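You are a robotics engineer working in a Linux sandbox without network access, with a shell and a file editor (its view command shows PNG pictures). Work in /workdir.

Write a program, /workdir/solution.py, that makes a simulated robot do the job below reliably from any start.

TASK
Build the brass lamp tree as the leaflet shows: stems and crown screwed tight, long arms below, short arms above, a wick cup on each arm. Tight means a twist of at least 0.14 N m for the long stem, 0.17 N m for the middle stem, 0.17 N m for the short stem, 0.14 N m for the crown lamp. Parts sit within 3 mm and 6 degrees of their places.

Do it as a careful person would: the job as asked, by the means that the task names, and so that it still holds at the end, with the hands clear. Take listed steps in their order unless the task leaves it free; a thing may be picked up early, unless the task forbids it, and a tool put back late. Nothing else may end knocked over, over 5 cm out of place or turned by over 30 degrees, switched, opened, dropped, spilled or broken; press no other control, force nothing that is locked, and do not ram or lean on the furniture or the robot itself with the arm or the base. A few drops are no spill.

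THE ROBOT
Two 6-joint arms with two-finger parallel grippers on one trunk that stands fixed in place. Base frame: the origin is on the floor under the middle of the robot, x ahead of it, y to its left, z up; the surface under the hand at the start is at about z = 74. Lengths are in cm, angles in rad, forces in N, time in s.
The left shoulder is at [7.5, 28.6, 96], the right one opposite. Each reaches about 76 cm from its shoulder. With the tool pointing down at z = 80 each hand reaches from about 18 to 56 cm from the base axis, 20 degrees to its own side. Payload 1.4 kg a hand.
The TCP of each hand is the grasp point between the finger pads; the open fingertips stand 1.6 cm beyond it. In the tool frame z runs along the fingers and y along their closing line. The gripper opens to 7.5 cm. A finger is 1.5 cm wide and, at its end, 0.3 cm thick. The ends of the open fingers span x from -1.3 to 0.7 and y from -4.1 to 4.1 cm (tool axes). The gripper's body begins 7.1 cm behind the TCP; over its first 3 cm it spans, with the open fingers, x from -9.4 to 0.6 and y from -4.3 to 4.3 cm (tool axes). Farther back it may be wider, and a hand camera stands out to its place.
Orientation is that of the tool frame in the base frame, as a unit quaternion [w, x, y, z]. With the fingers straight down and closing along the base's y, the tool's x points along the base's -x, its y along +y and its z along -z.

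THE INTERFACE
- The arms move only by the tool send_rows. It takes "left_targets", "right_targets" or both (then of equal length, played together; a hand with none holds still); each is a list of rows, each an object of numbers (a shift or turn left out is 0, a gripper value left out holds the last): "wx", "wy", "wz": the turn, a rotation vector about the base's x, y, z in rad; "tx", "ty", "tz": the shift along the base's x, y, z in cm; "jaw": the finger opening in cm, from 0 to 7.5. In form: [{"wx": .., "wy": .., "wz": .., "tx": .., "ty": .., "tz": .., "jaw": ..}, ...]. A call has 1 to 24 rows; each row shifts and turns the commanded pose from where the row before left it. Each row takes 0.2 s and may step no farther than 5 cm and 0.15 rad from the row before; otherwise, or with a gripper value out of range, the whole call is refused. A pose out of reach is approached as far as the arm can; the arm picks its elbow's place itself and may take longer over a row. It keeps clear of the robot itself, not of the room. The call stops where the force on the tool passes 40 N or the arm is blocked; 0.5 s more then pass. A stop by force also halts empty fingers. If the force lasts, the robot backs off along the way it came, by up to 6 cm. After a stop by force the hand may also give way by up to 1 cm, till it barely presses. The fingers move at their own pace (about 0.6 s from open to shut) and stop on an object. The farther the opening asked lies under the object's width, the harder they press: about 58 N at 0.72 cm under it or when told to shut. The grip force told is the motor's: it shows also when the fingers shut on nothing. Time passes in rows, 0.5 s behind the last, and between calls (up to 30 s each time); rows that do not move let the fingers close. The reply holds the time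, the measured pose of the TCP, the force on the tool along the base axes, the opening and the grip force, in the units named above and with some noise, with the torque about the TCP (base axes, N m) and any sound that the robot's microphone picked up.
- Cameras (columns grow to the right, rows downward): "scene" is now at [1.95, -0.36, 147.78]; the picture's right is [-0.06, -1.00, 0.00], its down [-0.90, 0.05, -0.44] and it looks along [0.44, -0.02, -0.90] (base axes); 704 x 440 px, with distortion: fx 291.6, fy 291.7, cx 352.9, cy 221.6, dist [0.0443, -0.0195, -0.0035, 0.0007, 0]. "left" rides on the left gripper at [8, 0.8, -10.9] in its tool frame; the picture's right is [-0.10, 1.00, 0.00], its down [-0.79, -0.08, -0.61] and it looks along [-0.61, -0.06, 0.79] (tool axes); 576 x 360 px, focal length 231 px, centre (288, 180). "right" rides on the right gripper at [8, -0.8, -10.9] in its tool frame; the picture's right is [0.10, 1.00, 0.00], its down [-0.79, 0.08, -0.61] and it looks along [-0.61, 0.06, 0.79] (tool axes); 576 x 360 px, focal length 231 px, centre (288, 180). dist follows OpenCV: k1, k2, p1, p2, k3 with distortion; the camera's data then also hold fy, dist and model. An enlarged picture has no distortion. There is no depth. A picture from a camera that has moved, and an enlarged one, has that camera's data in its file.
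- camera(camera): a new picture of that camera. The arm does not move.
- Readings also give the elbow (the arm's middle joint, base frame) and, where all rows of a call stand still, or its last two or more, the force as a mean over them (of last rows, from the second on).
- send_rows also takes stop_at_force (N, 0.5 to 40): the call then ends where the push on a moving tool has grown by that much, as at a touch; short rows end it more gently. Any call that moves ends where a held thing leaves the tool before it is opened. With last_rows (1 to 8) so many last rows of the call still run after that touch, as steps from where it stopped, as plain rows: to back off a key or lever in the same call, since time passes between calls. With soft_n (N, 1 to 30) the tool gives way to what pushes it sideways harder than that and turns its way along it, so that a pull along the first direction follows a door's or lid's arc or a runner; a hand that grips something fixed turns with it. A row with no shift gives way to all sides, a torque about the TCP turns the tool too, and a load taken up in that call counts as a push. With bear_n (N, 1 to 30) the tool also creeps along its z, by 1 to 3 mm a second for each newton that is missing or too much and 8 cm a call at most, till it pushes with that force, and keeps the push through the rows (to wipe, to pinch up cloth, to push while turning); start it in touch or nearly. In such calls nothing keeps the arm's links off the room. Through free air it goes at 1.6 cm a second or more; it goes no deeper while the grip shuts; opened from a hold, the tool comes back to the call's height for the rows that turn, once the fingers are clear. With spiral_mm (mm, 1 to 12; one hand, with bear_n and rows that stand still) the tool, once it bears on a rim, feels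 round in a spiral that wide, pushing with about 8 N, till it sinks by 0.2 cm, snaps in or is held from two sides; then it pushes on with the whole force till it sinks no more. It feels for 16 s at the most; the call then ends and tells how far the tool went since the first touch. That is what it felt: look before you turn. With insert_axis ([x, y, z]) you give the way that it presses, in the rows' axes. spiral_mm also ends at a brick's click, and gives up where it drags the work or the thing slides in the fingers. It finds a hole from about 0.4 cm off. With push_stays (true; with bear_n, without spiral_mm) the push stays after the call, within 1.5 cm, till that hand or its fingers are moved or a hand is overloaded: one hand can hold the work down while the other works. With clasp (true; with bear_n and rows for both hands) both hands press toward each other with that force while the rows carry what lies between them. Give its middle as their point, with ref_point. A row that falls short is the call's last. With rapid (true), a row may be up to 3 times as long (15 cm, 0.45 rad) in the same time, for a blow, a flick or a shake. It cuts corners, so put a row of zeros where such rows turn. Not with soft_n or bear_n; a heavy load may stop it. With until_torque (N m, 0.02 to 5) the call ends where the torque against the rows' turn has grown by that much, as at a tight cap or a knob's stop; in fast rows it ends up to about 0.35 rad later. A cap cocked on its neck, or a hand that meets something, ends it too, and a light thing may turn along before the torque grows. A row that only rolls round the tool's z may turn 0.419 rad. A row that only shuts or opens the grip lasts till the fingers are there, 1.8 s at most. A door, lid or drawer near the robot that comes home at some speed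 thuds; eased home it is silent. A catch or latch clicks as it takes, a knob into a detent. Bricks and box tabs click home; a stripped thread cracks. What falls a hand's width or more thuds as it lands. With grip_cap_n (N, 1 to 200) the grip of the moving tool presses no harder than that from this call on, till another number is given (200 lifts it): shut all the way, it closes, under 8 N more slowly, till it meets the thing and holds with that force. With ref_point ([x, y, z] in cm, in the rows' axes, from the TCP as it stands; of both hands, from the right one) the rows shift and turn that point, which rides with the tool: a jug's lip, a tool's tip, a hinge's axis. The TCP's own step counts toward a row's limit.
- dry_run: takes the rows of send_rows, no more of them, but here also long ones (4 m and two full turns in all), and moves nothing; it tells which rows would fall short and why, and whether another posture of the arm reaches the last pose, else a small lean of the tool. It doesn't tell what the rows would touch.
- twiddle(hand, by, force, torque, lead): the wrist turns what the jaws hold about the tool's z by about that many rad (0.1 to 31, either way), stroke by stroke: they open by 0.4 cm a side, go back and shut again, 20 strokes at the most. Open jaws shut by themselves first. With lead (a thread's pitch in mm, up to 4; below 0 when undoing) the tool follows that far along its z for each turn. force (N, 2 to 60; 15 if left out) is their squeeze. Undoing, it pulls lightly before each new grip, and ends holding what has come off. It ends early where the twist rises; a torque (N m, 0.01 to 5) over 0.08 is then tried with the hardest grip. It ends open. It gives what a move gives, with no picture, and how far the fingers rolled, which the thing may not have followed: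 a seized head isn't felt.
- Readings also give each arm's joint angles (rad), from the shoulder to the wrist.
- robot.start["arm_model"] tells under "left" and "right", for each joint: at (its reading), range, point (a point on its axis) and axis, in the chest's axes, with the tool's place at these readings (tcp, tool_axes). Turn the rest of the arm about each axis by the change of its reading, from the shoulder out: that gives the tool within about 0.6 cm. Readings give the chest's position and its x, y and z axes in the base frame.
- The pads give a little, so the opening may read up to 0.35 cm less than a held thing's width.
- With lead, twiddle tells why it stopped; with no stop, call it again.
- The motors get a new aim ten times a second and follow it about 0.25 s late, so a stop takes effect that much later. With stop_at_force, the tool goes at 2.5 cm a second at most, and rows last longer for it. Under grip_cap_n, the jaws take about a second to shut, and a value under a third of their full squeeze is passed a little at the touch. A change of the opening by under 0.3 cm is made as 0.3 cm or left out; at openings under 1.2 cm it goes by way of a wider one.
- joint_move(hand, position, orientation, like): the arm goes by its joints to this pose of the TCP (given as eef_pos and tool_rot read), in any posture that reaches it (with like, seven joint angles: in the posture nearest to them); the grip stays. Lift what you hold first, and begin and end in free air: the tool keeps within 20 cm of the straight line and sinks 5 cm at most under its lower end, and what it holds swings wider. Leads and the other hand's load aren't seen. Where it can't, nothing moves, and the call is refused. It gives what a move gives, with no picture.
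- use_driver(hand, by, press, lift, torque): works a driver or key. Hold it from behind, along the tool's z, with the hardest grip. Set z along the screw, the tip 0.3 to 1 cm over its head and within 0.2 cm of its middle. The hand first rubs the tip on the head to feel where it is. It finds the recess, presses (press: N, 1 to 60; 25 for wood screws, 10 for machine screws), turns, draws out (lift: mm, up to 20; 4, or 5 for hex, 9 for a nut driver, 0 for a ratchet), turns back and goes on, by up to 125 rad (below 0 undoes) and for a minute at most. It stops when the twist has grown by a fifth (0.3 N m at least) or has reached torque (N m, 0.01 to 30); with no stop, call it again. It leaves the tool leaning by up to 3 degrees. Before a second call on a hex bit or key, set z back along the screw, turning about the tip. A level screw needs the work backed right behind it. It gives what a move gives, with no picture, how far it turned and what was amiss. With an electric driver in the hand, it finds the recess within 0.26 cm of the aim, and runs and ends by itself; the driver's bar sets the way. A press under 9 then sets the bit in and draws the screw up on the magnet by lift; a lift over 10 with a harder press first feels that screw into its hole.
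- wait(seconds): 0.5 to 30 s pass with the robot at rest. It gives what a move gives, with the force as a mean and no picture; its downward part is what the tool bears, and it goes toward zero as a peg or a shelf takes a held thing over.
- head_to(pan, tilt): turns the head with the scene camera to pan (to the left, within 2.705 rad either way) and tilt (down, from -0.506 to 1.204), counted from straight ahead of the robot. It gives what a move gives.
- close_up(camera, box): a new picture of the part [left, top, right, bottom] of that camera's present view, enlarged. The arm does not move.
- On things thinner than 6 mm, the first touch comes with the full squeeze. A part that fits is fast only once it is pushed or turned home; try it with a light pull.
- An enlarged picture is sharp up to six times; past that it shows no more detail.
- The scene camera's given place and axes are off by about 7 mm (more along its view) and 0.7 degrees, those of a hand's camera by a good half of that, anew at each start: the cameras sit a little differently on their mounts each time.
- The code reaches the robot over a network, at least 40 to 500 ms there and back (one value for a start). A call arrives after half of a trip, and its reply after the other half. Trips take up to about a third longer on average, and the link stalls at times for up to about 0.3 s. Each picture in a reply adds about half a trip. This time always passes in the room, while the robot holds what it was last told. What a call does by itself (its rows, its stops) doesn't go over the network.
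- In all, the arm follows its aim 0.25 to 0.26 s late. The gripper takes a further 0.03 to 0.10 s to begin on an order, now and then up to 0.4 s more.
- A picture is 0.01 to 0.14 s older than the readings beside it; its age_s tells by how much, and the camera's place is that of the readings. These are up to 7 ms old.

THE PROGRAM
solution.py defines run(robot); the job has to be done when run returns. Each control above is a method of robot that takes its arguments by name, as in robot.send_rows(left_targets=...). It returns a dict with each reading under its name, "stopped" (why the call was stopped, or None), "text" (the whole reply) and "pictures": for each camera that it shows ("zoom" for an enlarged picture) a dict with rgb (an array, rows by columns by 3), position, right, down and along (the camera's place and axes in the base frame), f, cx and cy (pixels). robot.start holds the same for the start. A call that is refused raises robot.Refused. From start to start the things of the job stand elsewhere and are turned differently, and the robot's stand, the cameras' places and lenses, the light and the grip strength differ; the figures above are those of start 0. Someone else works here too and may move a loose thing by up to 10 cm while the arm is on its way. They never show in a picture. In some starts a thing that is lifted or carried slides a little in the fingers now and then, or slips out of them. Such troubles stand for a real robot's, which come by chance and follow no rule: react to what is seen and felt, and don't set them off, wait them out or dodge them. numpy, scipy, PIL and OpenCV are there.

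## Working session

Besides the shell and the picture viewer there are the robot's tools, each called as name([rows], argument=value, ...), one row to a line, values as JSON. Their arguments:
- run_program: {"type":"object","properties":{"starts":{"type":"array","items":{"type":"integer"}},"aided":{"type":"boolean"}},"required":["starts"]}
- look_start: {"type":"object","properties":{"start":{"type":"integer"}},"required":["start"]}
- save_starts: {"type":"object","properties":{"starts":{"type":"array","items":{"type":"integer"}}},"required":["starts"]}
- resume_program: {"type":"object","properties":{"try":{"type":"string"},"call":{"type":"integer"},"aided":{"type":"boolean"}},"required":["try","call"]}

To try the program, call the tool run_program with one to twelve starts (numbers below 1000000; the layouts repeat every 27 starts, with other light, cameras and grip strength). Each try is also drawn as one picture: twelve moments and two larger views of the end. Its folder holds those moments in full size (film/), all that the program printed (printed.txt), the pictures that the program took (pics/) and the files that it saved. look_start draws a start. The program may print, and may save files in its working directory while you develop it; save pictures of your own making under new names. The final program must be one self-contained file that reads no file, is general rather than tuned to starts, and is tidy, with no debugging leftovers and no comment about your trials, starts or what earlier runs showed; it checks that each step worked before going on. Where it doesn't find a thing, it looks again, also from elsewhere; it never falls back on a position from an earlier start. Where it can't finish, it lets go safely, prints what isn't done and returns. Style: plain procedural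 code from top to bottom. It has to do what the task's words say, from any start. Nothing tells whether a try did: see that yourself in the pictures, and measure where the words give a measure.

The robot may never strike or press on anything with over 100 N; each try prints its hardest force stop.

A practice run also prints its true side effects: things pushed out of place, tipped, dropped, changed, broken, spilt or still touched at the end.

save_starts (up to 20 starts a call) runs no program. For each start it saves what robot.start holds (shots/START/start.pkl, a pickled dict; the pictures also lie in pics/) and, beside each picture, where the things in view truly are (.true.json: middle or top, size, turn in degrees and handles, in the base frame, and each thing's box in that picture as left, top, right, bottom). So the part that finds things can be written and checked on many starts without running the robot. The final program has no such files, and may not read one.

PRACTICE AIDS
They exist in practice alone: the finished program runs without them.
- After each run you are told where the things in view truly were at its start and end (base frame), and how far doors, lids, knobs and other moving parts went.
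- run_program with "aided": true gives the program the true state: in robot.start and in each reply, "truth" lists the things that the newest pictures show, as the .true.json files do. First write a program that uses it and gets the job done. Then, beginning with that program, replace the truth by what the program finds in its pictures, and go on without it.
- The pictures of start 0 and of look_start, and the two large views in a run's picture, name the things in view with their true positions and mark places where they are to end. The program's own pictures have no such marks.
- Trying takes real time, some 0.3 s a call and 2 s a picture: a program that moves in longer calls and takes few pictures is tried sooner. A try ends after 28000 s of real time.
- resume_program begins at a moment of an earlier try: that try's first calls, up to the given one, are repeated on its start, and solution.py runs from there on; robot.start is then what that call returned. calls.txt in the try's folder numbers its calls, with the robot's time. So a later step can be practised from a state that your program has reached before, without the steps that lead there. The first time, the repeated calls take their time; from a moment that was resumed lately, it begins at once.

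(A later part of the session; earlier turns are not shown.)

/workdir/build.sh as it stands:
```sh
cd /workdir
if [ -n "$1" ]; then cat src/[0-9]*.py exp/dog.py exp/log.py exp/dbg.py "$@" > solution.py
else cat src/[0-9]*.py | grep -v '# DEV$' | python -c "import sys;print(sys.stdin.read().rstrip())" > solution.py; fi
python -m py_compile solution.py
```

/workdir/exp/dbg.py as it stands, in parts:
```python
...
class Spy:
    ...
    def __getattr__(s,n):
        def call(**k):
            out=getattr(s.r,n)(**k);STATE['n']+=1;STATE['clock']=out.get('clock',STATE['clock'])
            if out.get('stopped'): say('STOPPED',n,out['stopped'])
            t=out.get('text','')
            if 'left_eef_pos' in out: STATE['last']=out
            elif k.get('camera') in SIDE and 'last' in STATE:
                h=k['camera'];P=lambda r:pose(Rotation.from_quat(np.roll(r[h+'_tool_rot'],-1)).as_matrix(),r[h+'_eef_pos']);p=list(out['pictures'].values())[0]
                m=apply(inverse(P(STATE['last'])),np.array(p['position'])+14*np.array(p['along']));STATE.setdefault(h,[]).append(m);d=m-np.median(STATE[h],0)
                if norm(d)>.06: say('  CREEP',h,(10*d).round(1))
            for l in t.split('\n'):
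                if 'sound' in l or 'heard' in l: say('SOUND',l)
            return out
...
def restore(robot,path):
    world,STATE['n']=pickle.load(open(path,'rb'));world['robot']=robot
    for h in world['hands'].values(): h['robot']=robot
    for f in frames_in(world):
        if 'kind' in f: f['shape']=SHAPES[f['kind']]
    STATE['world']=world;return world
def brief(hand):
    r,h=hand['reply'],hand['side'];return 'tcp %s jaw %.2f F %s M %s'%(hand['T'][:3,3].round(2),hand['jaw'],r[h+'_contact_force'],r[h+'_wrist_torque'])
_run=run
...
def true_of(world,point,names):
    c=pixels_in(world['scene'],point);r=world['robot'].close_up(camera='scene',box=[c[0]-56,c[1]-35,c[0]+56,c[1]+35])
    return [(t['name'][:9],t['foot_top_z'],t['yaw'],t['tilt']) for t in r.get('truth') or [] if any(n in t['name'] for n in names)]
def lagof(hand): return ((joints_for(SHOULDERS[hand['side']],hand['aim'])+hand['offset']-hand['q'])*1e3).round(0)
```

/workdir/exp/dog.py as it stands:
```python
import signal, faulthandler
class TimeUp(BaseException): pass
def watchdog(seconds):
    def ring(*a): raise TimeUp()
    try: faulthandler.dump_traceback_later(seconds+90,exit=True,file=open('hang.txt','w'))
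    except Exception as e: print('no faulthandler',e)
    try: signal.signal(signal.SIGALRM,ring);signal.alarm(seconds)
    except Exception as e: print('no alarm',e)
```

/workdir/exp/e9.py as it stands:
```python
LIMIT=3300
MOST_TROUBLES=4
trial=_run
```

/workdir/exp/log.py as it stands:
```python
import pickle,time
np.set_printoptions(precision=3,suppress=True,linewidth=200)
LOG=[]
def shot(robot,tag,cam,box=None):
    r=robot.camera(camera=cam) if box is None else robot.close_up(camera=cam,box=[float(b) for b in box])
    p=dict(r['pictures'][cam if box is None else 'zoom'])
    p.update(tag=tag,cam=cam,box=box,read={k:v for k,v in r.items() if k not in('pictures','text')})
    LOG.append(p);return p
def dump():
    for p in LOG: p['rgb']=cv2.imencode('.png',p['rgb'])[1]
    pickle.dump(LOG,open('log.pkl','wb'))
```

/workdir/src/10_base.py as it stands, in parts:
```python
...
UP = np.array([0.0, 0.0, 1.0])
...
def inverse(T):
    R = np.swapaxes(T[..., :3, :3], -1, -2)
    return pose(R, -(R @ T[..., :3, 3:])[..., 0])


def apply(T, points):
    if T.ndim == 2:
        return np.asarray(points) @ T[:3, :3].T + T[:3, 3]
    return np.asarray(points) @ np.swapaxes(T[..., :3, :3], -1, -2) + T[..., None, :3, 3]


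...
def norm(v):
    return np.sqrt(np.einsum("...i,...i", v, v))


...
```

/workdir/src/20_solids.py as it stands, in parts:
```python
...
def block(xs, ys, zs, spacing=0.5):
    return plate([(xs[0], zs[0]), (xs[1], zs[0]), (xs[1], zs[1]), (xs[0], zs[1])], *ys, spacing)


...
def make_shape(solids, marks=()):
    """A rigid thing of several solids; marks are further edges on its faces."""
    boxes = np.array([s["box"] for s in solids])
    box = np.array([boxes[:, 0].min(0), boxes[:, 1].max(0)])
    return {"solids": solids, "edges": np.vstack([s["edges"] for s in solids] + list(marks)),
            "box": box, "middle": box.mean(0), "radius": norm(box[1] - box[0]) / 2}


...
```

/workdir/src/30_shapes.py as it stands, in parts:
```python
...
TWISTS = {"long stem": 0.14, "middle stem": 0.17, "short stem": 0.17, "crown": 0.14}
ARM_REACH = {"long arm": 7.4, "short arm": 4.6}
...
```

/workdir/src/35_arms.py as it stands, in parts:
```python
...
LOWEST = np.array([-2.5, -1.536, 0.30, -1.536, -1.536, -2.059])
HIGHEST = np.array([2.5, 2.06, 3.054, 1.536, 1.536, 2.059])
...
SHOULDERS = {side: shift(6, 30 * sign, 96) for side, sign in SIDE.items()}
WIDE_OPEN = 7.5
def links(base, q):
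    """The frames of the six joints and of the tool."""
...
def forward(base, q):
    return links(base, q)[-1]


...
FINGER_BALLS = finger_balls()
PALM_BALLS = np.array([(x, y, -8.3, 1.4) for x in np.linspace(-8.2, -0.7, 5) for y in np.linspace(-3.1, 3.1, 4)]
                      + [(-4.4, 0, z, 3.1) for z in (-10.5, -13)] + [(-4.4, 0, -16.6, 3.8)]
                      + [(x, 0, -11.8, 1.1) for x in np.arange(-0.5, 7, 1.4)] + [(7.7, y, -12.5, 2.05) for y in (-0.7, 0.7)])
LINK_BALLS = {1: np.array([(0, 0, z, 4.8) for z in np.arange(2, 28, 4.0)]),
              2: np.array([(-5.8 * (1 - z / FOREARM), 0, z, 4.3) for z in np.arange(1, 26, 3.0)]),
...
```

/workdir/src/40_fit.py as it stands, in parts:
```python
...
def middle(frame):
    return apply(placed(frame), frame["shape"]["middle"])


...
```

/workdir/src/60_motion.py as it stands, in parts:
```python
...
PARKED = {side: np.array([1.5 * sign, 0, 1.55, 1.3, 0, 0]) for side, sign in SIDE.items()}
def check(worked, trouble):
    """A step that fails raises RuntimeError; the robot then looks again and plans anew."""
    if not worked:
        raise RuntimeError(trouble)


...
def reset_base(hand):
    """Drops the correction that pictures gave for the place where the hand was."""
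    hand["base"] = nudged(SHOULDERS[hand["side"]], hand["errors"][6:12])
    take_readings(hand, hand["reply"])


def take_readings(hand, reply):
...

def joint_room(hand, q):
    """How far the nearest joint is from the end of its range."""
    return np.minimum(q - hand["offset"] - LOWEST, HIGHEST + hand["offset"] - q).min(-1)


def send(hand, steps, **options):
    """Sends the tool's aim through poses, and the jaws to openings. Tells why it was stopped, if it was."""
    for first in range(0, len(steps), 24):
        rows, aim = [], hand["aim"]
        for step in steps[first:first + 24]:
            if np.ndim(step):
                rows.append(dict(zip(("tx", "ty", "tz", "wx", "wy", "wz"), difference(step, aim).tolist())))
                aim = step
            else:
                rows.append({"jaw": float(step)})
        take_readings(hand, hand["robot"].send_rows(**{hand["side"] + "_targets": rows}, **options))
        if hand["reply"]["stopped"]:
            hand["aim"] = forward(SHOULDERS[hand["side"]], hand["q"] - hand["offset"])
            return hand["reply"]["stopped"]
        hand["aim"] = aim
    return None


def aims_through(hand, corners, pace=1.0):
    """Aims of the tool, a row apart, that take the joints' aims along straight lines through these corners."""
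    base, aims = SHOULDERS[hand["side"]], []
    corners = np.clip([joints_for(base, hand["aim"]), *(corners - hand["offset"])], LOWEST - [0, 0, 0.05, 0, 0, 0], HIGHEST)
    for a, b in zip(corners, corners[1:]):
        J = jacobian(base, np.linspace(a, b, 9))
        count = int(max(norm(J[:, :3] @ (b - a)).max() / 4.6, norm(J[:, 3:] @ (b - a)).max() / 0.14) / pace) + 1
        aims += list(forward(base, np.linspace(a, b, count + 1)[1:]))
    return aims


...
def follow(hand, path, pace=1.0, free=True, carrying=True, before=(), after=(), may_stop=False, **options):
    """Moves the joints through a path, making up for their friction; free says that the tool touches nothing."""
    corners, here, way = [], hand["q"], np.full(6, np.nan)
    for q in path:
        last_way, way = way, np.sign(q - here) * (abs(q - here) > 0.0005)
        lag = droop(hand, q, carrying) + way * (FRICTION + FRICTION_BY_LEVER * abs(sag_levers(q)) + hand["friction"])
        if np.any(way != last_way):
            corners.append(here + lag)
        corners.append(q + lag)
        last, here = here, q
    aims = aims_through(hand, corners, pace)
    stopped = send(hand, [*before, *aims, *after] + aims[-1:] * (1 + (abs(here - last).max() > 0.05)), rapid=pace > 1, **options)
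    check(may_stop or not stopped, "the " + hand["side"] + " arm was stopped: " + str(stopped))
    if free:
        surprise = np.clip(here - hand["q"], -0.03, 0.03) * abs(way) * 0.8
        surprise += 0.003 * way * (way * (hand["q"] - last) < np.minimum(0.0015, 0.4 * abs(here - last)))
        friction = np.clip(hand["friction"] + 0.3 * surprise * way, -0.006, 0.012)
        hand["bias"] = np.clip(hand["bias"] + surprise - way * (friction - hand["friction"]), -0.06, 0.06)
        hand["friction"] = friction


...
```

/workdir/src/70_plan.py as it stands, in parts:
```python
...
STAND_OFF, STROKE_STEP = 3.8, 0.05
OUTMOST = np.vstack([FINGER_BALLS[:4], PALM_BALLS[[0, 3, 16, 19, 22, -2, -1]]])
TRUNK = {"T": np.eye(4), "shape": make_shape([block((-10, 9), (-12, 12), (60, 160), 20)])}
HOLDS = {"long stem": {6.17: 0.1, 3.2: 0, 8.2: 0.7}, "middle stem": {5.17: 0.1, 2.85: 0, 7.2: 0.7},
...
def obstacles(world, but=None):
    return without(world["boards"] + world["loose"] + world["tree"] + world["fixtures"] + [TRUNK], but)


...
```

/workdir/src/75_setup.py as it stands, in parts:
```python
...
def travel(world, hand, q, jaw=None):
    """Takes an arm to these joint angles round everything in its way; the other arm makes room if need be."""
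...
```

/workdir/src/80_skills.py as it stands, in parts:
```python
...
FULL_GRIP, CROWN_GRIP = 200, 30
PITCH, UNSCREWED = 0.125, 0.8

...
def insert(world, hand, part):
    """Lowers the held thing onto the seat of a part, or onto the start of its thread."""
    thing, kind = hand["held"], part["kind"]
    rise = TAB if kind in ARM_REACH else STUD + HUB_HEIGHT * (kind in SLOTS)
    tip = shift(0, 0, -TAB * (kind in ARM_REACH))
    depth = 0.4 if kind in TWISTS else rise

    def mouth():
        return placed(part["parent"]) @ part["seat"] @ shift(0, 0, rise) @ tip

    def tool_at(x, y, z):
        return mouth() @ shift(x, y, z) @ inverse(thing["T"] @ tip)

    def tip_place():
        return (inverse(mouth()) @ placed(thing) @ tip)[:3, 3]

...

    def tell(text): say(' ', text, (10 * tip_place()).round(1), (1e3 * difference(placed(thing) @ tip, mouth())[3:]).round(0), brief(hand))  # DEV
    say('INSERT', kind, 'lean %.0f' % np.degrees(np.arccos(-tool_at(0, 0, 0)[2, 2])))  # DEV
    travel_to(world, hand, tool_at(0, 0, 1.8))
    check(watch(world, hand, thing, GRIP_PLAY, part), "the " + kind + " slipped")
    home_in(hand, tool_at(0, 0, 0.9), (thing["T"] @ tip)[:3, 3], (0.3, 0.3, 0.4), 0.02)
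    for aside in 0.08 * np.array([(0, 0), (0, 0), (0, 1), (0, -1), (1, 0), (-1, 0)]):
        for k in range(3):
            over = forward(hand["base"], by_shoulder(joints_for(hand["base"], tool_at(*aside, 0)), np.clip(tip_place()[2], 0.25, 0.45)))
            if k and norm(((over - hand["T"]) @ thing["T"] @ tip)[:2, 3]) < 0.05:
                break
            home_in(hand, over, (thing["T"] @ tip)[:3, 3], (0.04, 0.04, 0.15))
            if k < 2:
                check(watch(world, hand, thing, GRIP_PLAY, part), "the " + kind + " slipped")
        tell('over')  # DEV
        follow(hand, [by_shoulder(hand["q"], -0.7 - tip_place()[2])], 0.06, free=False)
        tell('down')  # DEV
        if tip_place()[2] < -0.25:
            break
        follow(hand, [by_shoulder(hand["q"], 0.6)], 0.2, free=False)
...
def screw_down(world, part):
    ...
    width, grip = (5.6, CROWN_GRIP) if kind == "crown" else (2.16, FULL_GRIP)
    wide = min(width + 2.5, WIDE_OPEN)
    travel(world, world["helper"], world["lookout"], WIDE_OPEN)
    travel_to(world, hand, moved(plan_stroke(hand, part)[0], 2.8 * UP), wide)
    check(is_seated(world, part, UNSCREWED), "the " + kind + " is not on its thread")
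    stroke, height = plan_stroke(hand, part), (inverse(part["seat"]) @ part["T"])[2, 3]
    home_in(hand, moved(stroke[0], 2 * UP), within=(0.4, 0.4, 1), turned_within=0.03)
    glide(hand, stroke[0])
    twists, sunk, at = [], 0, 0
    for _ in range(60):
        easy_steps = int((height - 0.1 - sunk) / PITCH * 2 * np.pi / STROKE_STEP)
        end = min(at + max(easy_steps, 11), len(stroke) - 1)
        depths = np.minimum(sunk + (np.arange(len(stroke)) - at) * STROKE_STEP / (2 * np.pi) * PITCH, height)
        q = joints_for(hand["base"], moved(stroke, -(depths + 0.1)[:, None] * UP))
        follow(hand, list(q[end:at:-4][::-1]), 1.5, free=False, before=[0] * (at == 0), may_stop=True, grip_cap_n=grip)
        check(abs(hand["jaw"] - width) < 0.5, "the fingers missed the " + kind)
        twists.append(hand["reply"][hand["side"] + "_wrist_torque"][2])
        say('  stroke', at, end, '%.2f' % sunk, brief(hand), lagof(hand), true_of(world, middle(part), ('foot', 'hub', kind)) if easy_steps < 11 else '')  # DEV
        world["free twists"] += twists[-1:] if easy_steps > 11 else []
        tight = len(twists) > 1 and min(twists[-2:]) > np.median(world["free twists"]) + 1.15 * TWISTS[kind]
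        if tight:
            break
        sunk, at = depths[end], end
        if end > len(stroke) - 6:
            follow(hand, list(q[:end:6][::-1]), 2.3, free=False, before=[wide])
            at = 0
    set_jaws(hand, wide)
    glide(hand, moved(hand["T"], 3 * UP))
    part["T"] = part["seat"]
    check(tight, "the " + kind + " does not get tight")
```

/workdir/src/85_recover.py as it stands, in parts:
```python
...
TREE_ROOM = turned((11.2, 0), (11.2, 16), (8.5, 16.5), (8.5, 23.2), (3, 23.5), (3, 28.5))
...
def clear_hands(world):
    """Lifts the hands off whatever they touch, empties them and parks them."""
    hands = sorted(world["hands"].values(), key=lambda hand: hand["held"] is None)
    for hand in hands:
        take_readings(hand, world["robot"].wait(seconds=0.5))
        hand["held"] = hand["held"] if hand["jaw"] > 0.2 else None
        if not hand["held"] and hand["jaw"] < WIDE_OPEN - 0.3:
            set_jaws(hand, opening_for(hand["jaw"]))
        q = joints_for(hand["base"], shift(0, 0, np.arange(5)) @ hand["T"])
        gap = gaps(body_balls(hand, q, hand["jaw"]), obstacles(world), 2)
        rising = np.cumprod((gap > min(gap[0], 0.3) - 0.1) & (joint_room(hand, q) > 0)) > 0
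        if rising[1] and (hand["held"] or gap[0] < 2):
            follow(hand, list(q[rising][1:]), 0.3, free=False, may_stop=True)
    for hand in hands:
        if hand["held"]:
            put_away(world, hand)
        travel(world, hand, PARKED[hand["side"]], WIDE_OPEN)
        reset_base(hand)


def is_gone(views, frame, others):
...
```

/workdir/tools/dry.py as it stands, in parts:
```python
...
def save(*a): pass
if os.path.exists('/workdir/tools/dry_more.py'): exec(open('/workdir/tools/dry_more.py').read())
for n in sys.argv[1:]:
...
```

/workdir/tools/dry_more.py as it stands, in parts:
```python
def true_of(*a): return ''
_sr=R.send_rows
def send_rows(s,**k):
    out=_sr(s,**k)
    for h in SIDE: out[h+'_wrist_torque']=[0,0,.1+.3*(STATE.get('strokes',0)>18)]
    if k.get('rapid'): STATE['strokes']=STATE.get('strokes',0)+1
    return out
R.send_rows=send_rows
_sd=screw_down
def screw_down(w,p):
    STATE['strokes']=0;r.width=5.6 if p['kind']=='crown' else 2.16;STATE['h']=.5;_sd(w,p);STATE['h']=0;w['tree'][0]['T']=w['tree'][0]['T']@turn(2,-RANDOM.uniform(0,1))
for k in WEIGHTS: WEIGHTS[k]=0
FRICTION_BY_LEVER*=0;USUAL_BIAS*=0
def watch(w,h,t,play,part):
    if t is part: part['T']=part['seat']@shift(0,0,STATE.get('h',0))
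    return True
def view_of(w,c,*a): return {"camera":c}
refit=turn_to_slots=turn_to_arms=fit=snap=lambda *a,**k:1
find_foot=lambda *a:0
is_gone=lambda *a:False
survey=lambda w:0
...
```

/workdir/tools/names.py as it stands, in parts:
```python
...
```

View /workdir/runs/003_start6/leaf.png

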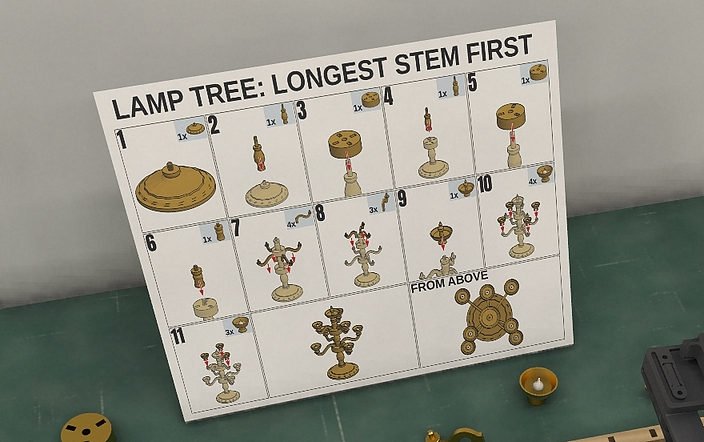

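```bash
cd /workdir && cat > /tmp/e1.py <<'E'
import sys;sys.path.insert(0,'/workdir/tools');from ed import *
sub('''TRUNK = {"T": np.eye(4), "shape": make_shape([block((-10, 9), (-12, 12), (60, 160), 20)])}''',
'''BODY = {"T": np.eye(4), "shape": make_shape([block((-10, 16.3), (-43, 43), (60, 88), 20), block((-10, 7), (-10, 10), (60, 160), 20)])}''')
sub('''+ [TRUNK], but)''','''+ [BODY], but)''')
sub('''OUTMOST = np.vstack([FINGER_BALLS[:4], PALM_BALLS[[0, 3, 16, 19, 22, -2, -1]]])
''','')
sub('''LINK_BALLS = {1:''','''OUTMOST = np.vstack([FINGER_BALLS[:4], PALM_BALLS[[0, 3, 16, 19, 22, -2, -1]]])
LINK_BALLS = {1:''')
fn('joint_room','''
def joint_room(hand, q):
    """How far the nearest joint is from the end of its range, or from folding the hand onto the upper arm."""
    room = np.array(np.minimum(q - hand["offset"] - LOWEST, HIGHEST + hand["offset"] - q).min(-1))
    folded = (room > 0) & (q[..., 2] + q[..., 3] > 2.8)
    if folded.any():
        frames = links(hand["base"], q[folded])
        outmost = apply(inverse(frames[1]) @ frames[-1], OUTMOST[:, :3])
        gap = norm(outmost - np.maximum(outmost[..., 2:], 0) * UP) - OUTMOST[:, 3]
        room[folded] = np.minimum(room[folded], (gap.min(-1) - 6.5) / 20)
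    return room
''')
sub('''        if hand["reply"]["stopped"]:
            hand["aim"] = forward(SHOULDERS[hand["side"]], hand["q"] - hand["offset"])
            return hand["reply"]["stopped"]
''','''        if hand["reply"]["stopped"] or "out of reach" in hand["reply"]["text"]:
            hand["aim"] = forward(SHOULDERS[hand["side"]], hand["q"] - hand["offset"])
            return hand["reply"]["stopped"] or "out of reach"
''')
sub('''        travel(world, hand, PARKED[hand["side"]], WIDE_OPEN)
        reset_base(hand)
''','''        travel(world, hand, PARKED[hand["side"]], WIDE_OPEN)
        restate_aim(hand)
        reset_base(hand)
''')
sub('''def aims_through(''','''def restate_aim(hand):
    """Gives the arm its aim as a whole pose, since a stop leaves it known only roughly."""
    quaternion = np.roll(Rotation.from_matrix(hand["aim"][:3, :3]).as_quat(), 1)
    take_readings(hand, hand["robot"].joint_move(hand=hand["side"], position=hand["aim"][:3, 3].tolist(), orientation=quaternion.tolist(),
                                                 like=hand["reply"][hand["side"] + "_joint angles"]))


def aims_through(''')
sub('''    check(may_stop or not stopped, "the " + hand["side"] + " arm was stopped: " + str(stopped))
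''','''    check(may_stop or not stopped, "the " + hand["side"] + " arm was stopped: " + str(stopped))
    check(may_stop or abs(here - hand["q"]).max() < 0.25, "the " + hand["side"] + " arm does not follow")
''')
sub('''    depth = 0.4 if kind in TWISTS else rise
''','''    depth, leeway = 0.4 if kind in TWISTS else rise, 0.045 if kind in ARM_REACH else 0.09
''')
sub('''np.clip(tip_place()[2], 0.25, 0.45)))
            if k and norm(((over - hand["T"]) @ thing["T"] @ tip)[:2, 3]) < 0.05:''','''np.clip(tip_place()[2], 0.35, 0.55)))
            if k and norm(((over - hand["T"]) @ thing["T"] @ tip)[:2, 3]) < 1.25 * leeway:''')
sub('''(0.04, 0.04, 0.15))''','''(leeway, leeway, 0.17))''')
sub('''        easy_steps = int((height - 0.1 - sunk) / PITCH * 2 * np.pi / STROKE_STEP)
        end = min(at + max(easy_steps, 11), len(stroke) - 1)
''','''        easy_steps = int((min(height, THREAD) - 0.05 - sunk) / PITCH * 2 * np.pi / STROKE_STEP)
        end = min(at + max(easy_steps, 2 if twists[-1] > 0.08 else 6), len(stroke) - 1)
''')
sub('''PITCH, UNSCREWED = 0.125, 0.8''','''PITCH, THREAD, UNSCREWED = 0.125, 0.5, 0.8''')
sub('''    twists, sunk, at = [], 0, 0
    for _ in range(60):''','''    twists, sunk, at = [0], 0, 0
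    for _ in range(80):''')
sub('''        twists.append(hand["reply"][hand["side"] + "_wrist_torque"][2])
''','''        twist = hand["reply"][hand["side"] + "_wrist_torque"][2]
        world["free twists"] += [twist] * (easy_steps > 11)
        twists.append(twist - np.median(world["free twists"]))
''')
sub('''        world["free twists"] += twists[-1:] if easy_steps > 11 else []
        tight = len(twists) > 1 and min(twists[-2:]) > np.median(world["free twists"]) + 1.15 * TWISTS[kind]
''','''        tight = min(twists[-2:]) > 1.3 * TWISTS[kind]
''')
sub('''brief(hand), lagof(hand), true_of(world, middle(part), ('foot', 'hub', kind)) if easy_steps < 11 else '')''','''hand['jaw'], twist, lagof(hand)[5], true_of(world, middle(part), ('foot', 'hub', kind)) if twists[-1] > .08 else '')''')
sub('''        if end > len(stroke) - 6:''','''        if end > len(stroke) - 3:''')
s=open('/workdir/exp/dbg.py').read()
s=s.replace("if 'sound' in l or 'heard' in l","if 'sound' in l or 'heard' in l or 'out of reach' in l")
s=s.replace("(t['name'][:9],t['foot_top_z'],t['yaw'],t['tilt'])","(t['name'][:6],t['yaw'])")
s+='''
def resumed(path):
    def go(robot):
        world=restore(robot,'/workdir/runs/'+path+'.pkl');world['resumed']='/w' in path;world['tree room']['shape']=TREE_ROOM
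        _run(robot)
    return go
'''
open('/workdir/exp/dbg.py','w').write(s)
E
python /tmp/e1.py; bash build.sh exp/e9.py; sed -i 's/>18)/>22)/' tools/dry_more.py; timeout 200 python tools/dry.py 10 | tail -2
printf 'LIMIT=1500\nMOST_TROUBLES=3\ntrial=resumed("022_start10/w520")\n' > exp/r.py; bash build.sh exp/r.py; python tools/names.py
```

```text
The lamp tree is built.
[443 1264s] cpu 15
undefined set()
unused {'shot', 'dump', 'truths', '__init__', '__getattr__'}
```

```bash
cd /workdir && ls runs | tail -4 && cat exp/r.py && tail -4 solution.py
```

```text
022_start10
022_start4
023_start4
024_start4
LIMIT=1500
MOST_TROUBLES=3
trial=resumed("022_start10/w520")
    return go
LIMIT=1500
MOST_TROUBLES=3
trial=resumed("022_start10/w520")
```

resume_program(try="022_start10", call=520, aided=true)

```text
start 10: the program ran to its end; ended at 983 s after 0 calls; force stops 0; side effects: none; picture: runs/025_start10/film.png
truly, at the start (base frame, cm): lamp foot middle [41.1, -6.6, 76.4], turned 169.0 degrees; four-slot hub middle [38.6, -26.7, 74.9], turned 7.0 degrees; long lamp arm middle [63.4, -24.4, 75.4], turned -9.0 degrees; wick cup middle [52.9, -6.4, 75.4], turned 75.0 degrees; long lamp arm middle [46.1, -24.5, 74.9], turned -115.0 degrees; wick cup middle [65.5, -9.4, 75.4], turned 163.0 degrees; long lamp arm middle [37.2, -48.4, 75.4], turned -42.0 degrees; wick cup middle [37.4, -34.5, 75.4], turned 163.0 degrees; three-slot hub middle [33.6, 11.9, 74.9], turned -136.0 degrees; short lamp arm middle [61.1, -19.5, 75.2], turned 164.0 degrees; wick cup middle [29.9, -22.4, 75.4], turned 122.0 degrees; short lamp arm middle [62.1, -34.2, 75.2], turned 160.0 degrees; wick cup middle [28.4, -3.5, 75.4], turned -18.0 degrees; short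 lamp arm middle [61.8, -43.7, 75.2], turned 147.0 degrees; wick cup middle [28.1, -40.3, 75.4], turned -90.0 degrees; long stem middle [46.4, 2.6, 75.3], turned -147.0 degrees
truly, at the end (base frame, cm): lamp foot middle [29.4, -7.4, 76.4], turned 104.0 degrees; four-slot hub middle [29.4, -7.3, 85.1], turned 127.0 degrees; long lamp arm middle [63.4, -24.4, 75.4], turned -9.0 degrees; wick cup middle [52.9, -6.4, 75.4], turned 75.0 degrees; long lamp arm middle [46.1, -24.5, 74.9], turned -115.0 degrees; wick cup middle [65.5, -9.4, 75.4], turned 163.0 degrees; long lamp arm middle [37.2, -48.4, 75.4], turned -42.0 degrees; wick cup middle [37.4, -34.5, 75.4], turned 163.0 degrees; long lamp arm middle [46.6, -42.4, 75.7], turned -171.0 degrees; wick cup middle [57.0, -53.9, 75.4], turned -127.0 degrees; three-slot hub middle [29.4, -7.3, 92.3], turned 29.0 degrees; short lamp arm middle [61.1, -19.5, 75.2], turned 164.0 degrees; wick cup middle [29.9, -22.4, 75.4], turned 122.0 degrees; short lamp arm middle [62.1, -34.2, 75.2], turned 160.0 degrees; wick cup middle [33.2, -52.2, 75.4], turned -37.0 degrees; short lamp arm middle [61.8, -43.7, 75.2], turned 147.0 degrees
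KeyError('left')
```

```bash
cd /workdir; cat > tools/lg.sh <<'E'
# bash tools/lg.sh RUN [from to] : short log
awk -v a=${2:-0} -v b=${3:-99999} '{n=substr($1,2)+0} (n>=a&&n<=b)||$1!~/^\[/' /workdir/runs/$1*/log.txt | grep -v "${HIDE:-  refit\|  home\|  watch\|CREEP\|stroke 0 8\|SAVED}" | sed 's/tcp \[[^]]*\] //; s/ M \[[^]]*\]//; s/  */ /g; s/np.float64//g; s/array//g' | cut -c1-${W:-200}
E
bash tools/lg.sh 025
```

```text
Traceback (most recent call last):
 File "solution.py", line 2314, in run
 try: trial(Spy(robot))
 ~~~~~^^^^^^^^^^^^
 File "solution.py", line 2334, in go
 _run(robot)
 ~~~~^^^^^^^
 File "solution.py", line 2222, in run
 world = {"robot": robot, "hands": {side: make_hand(robot, side) for side in SIDE}, "parts": lamp_tree(),
 ~~~~~~~~~^^^^^^^^^^^^^
 File "solution.py", line 1031, in make_hand
 hand["camera"] = {"T": camera_mount(side), "parent": hand, "name": side, "lens": robot.start["pictures"][side]}
 ~~~~~~~~~~~~~~~~~~~~~~~^^^^^^
KeyError: 'left'
[520 0s] cpu 1
```

```bash
cd /workdir && cat build.sh && cat exp/dbg.py && cat exp/r.py && wc -l src/*.py
```

```text
cd /workdir
if [ -n "$1" ]; then cat src/[0-9]*.py exp/dog.py exp/log.py exp/dbg.py "$@" > solution.py
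else cat src/[0-9]*.py | grep -v '# DEV$' | python -c "import sys;print(sys.stdin.read().rstrip())" > solution.py; fi
python -m py_compile solution.py
import traceback,sys
SHOTS=[];STATE={'n':0,'clock':0}
class Spy:
    def __init__(s,r): s.r=r;s.start=r.start;s.Refused=r.Refused
    def __getattr__(s,n):
        def call(**k):
            out=getattr(s.r,n)(**k);STATE['n']+=1;STATE['clock']=out.get('clock',STATE['clock'])
            if out.get('stopped'): say('STOPPED',n,out['stopped'])
            t=out.get('text','')
            if 'left_eef_pos' in out: STATE['last']=out
            elif k.get('camera') in SIDE and 'last' in STATE:
                h=k['camera'];P=lambda r:pose(Rotation.from_quat(np.roll(r[h+'_tool_rot'],-1)).as_matrix(),r[h+'_eef_pos']);p=list(out['pictures'].values())[0]
                m=apply(inverse(P(STATE['last'])),np.array(p['position'])+14*np.array(p['along']));STATE.setdefault(h,[]).append(m);d=m-np.median(STATE[h],0)
                if norm(d)>.06: say('  CREEP',h,(10*d).round(1))
            for l in t.split('\n'):
                if 'sound' in l or 'heard' in l or 'out of reach' in l: say('SOUND',l)
            return out
        return call
OUT=open("log.txt","w")
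def say(*a): print('[%d %.0fs]'%(STATE['n'],STATE['clock']),*a,flush=True,file=OUT)
def overlay(view,frames,others=(),text=''):
    im=view['rgb'][...,::-1].copy()
    for f in frames:
        e=visible_edges(view,f,others)
        if len(e[0]):
            for p in edge_geometry(view,f,e)[1]: cv2.circle(im,tuple(np.round(p*16).astype(int)),14,(0,0,255),-1,cv2.LINE_AA,4)
    cv2.putText(im,text,(3,18),0,.6,(255,255,255),2);return im
def snap(view,frames=(),others=(),text=''):
    name='v%04d_%d.jpg'%(view.get('n',STATE['n']),len(SHOTS)%10);SHOTS.append(name);cv2.imwrite(name,overlay(view,frames,others,'%d %s'%(view.get('n',STATE['n']),text)))
_make_view=make_view
def make_view(p,c): return dict(_make_view(p,c),n=STATE['n'])
_refit=refit
def refit(view,frames,free,*a,**k):
    T0=free['T'].copy();s=_refit(view,frames,free,*a,**k);d=difference(free['T'],T0)
    what=free.get('kind') or free.get('side') or 'cam '+free.get('name','')
    say('  refit',what,'%.2f'%s,(d[:3]*10).round(1),(d[3:]*1e3).round(0))
    if sys._getframe(1).f_code.co_name!='watch': snap(view,frames,a[2],'%s %.2f'%(what,s))
    return s
_home_in=home_in
def home_in(hand,goal,point=(0,0,0),*a,**k):
    n=STATE['n'];d0=difference(goal@shift(*point),hand['T']@shift(*point));r=_home_in(hand,goal,point,*a,**k);d=difference(goal@shift(*point),hand['T']@shift(*point))
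    say('  home',STATE['n']-n,(d0[:3]*10).round(1),'->',(d[:3]*10).round(1),(d[3:]*1e3).round(0));return r
def save(world,name):
    def strip(w,r):
        w['robot']=r
        for h in w['hands'].values(): h['robot']=r
    r=world['robot'];strip(world,None);pickle.dump((world,STATE['n']),open(name+'.pkl','wb'));strip(world,r);say('SAVED',name)
def restore(robot,path):
    world,STATE['n']=pickle.load(open(path,'rb'));world['robot']=robot
    for h in world['hands'].values(): h['robot']=robot
    for f in frames_in(world):
        if 'kind' in f: f['shape']=SHAPES[f['kind']]
    STATE['world']=world;return world
def brief(hand):
    r,h=hand['reply'],hand['side'];return 'tcp %s jaw %.2f F %s M %s'%(hand['T'][:3,3].round(2),hand['jaw'],r[h+'_contact_force'],r[h+'_wrist_torque'])
_run=run
def run(robot):
    watchdog(LIMIT)
    try: trial(Spy(robot))
    except Exception as e: traceback.print_exc(file=OUT);print(repr(e)[:100])
    say('cpu %.0f'%time.process_time())
    pickle.dump(MOVES,open('moves.pkl','wb'))
MOVES=[];_follow=follow
def follow(hand,path,pace=1.0,free=True,**k):
    q0=hand['q'];r=_follow(hand,path,pace,free,**k)
    MOVES.append(dict(side=hand['side'],q0=q0,prev=([q0]+list(path))[-2],goal=path[-1],q=hand['q'],lag=joints_for(SHOULDERS[hand['side']],hand['aim'])+hand['offset']-hand['q'],pace=pace,free=free and not r,held=hand['held'] and hand['held']['kind'],n=STATE['n']));return r
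def truths(robot,cam,names,box=None):
    r=robot.camera(camera=cam) if box is None else robot.close_up(camera=cam,box=box)
    return [(t['name'][:9],t.get('centre'),t.get('turn',t.get('yaw')),t.get('tilt')) for t in r.get('truth') or [] if any(n in t['name'] for n in names)]
def extra(r): return [l for l in r['text'].split('\n') if not l.startswith(('left_','right_','chest','head','clock'))]
def true_of(world,point,names):
    c=pixels_in(world['scene'],point);r=world['robot'].close_up(camera='scene',box=[c[0]-56,c[1]-35,c[0]+56,c[1]+35])
    return [(t['name'][:6],t['yaw']) for t in r.get('truth') or [] if any(n in t['name'] for n in names)]
def lagof(hand): return ((joints_for(SHOULDERS[hand['side']],hand['aim'])+hand['offset']-hand['q'])*1e3).round(0)

def resumed(path):
    def go(robot):
        world=restore(robot,'/workdir/runs/'+path+'.pkl');world['resumed']='/w' in path;world['tree room']['shape']=TREE_ROOM
        _run(robot)
    return go
LIMIT=1500
MOST_TROUBLES=3
trial=resumed("022_start10/w520")
   101 src/10_base.py
   157 src/20_solids.py
   116 src/30_shapes.py
   111 src/35_arms.py
   244 src/40_fit.py
   254 src/50_find.py
   190 src/60_motion.py
   226 src/65_look.py
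   271 src/70_plan.py
    81 src/75_setup.py
   200 src/80_skills.py
   172 src/85_recover.py
   113 src/90_main.py
  2236 total
```

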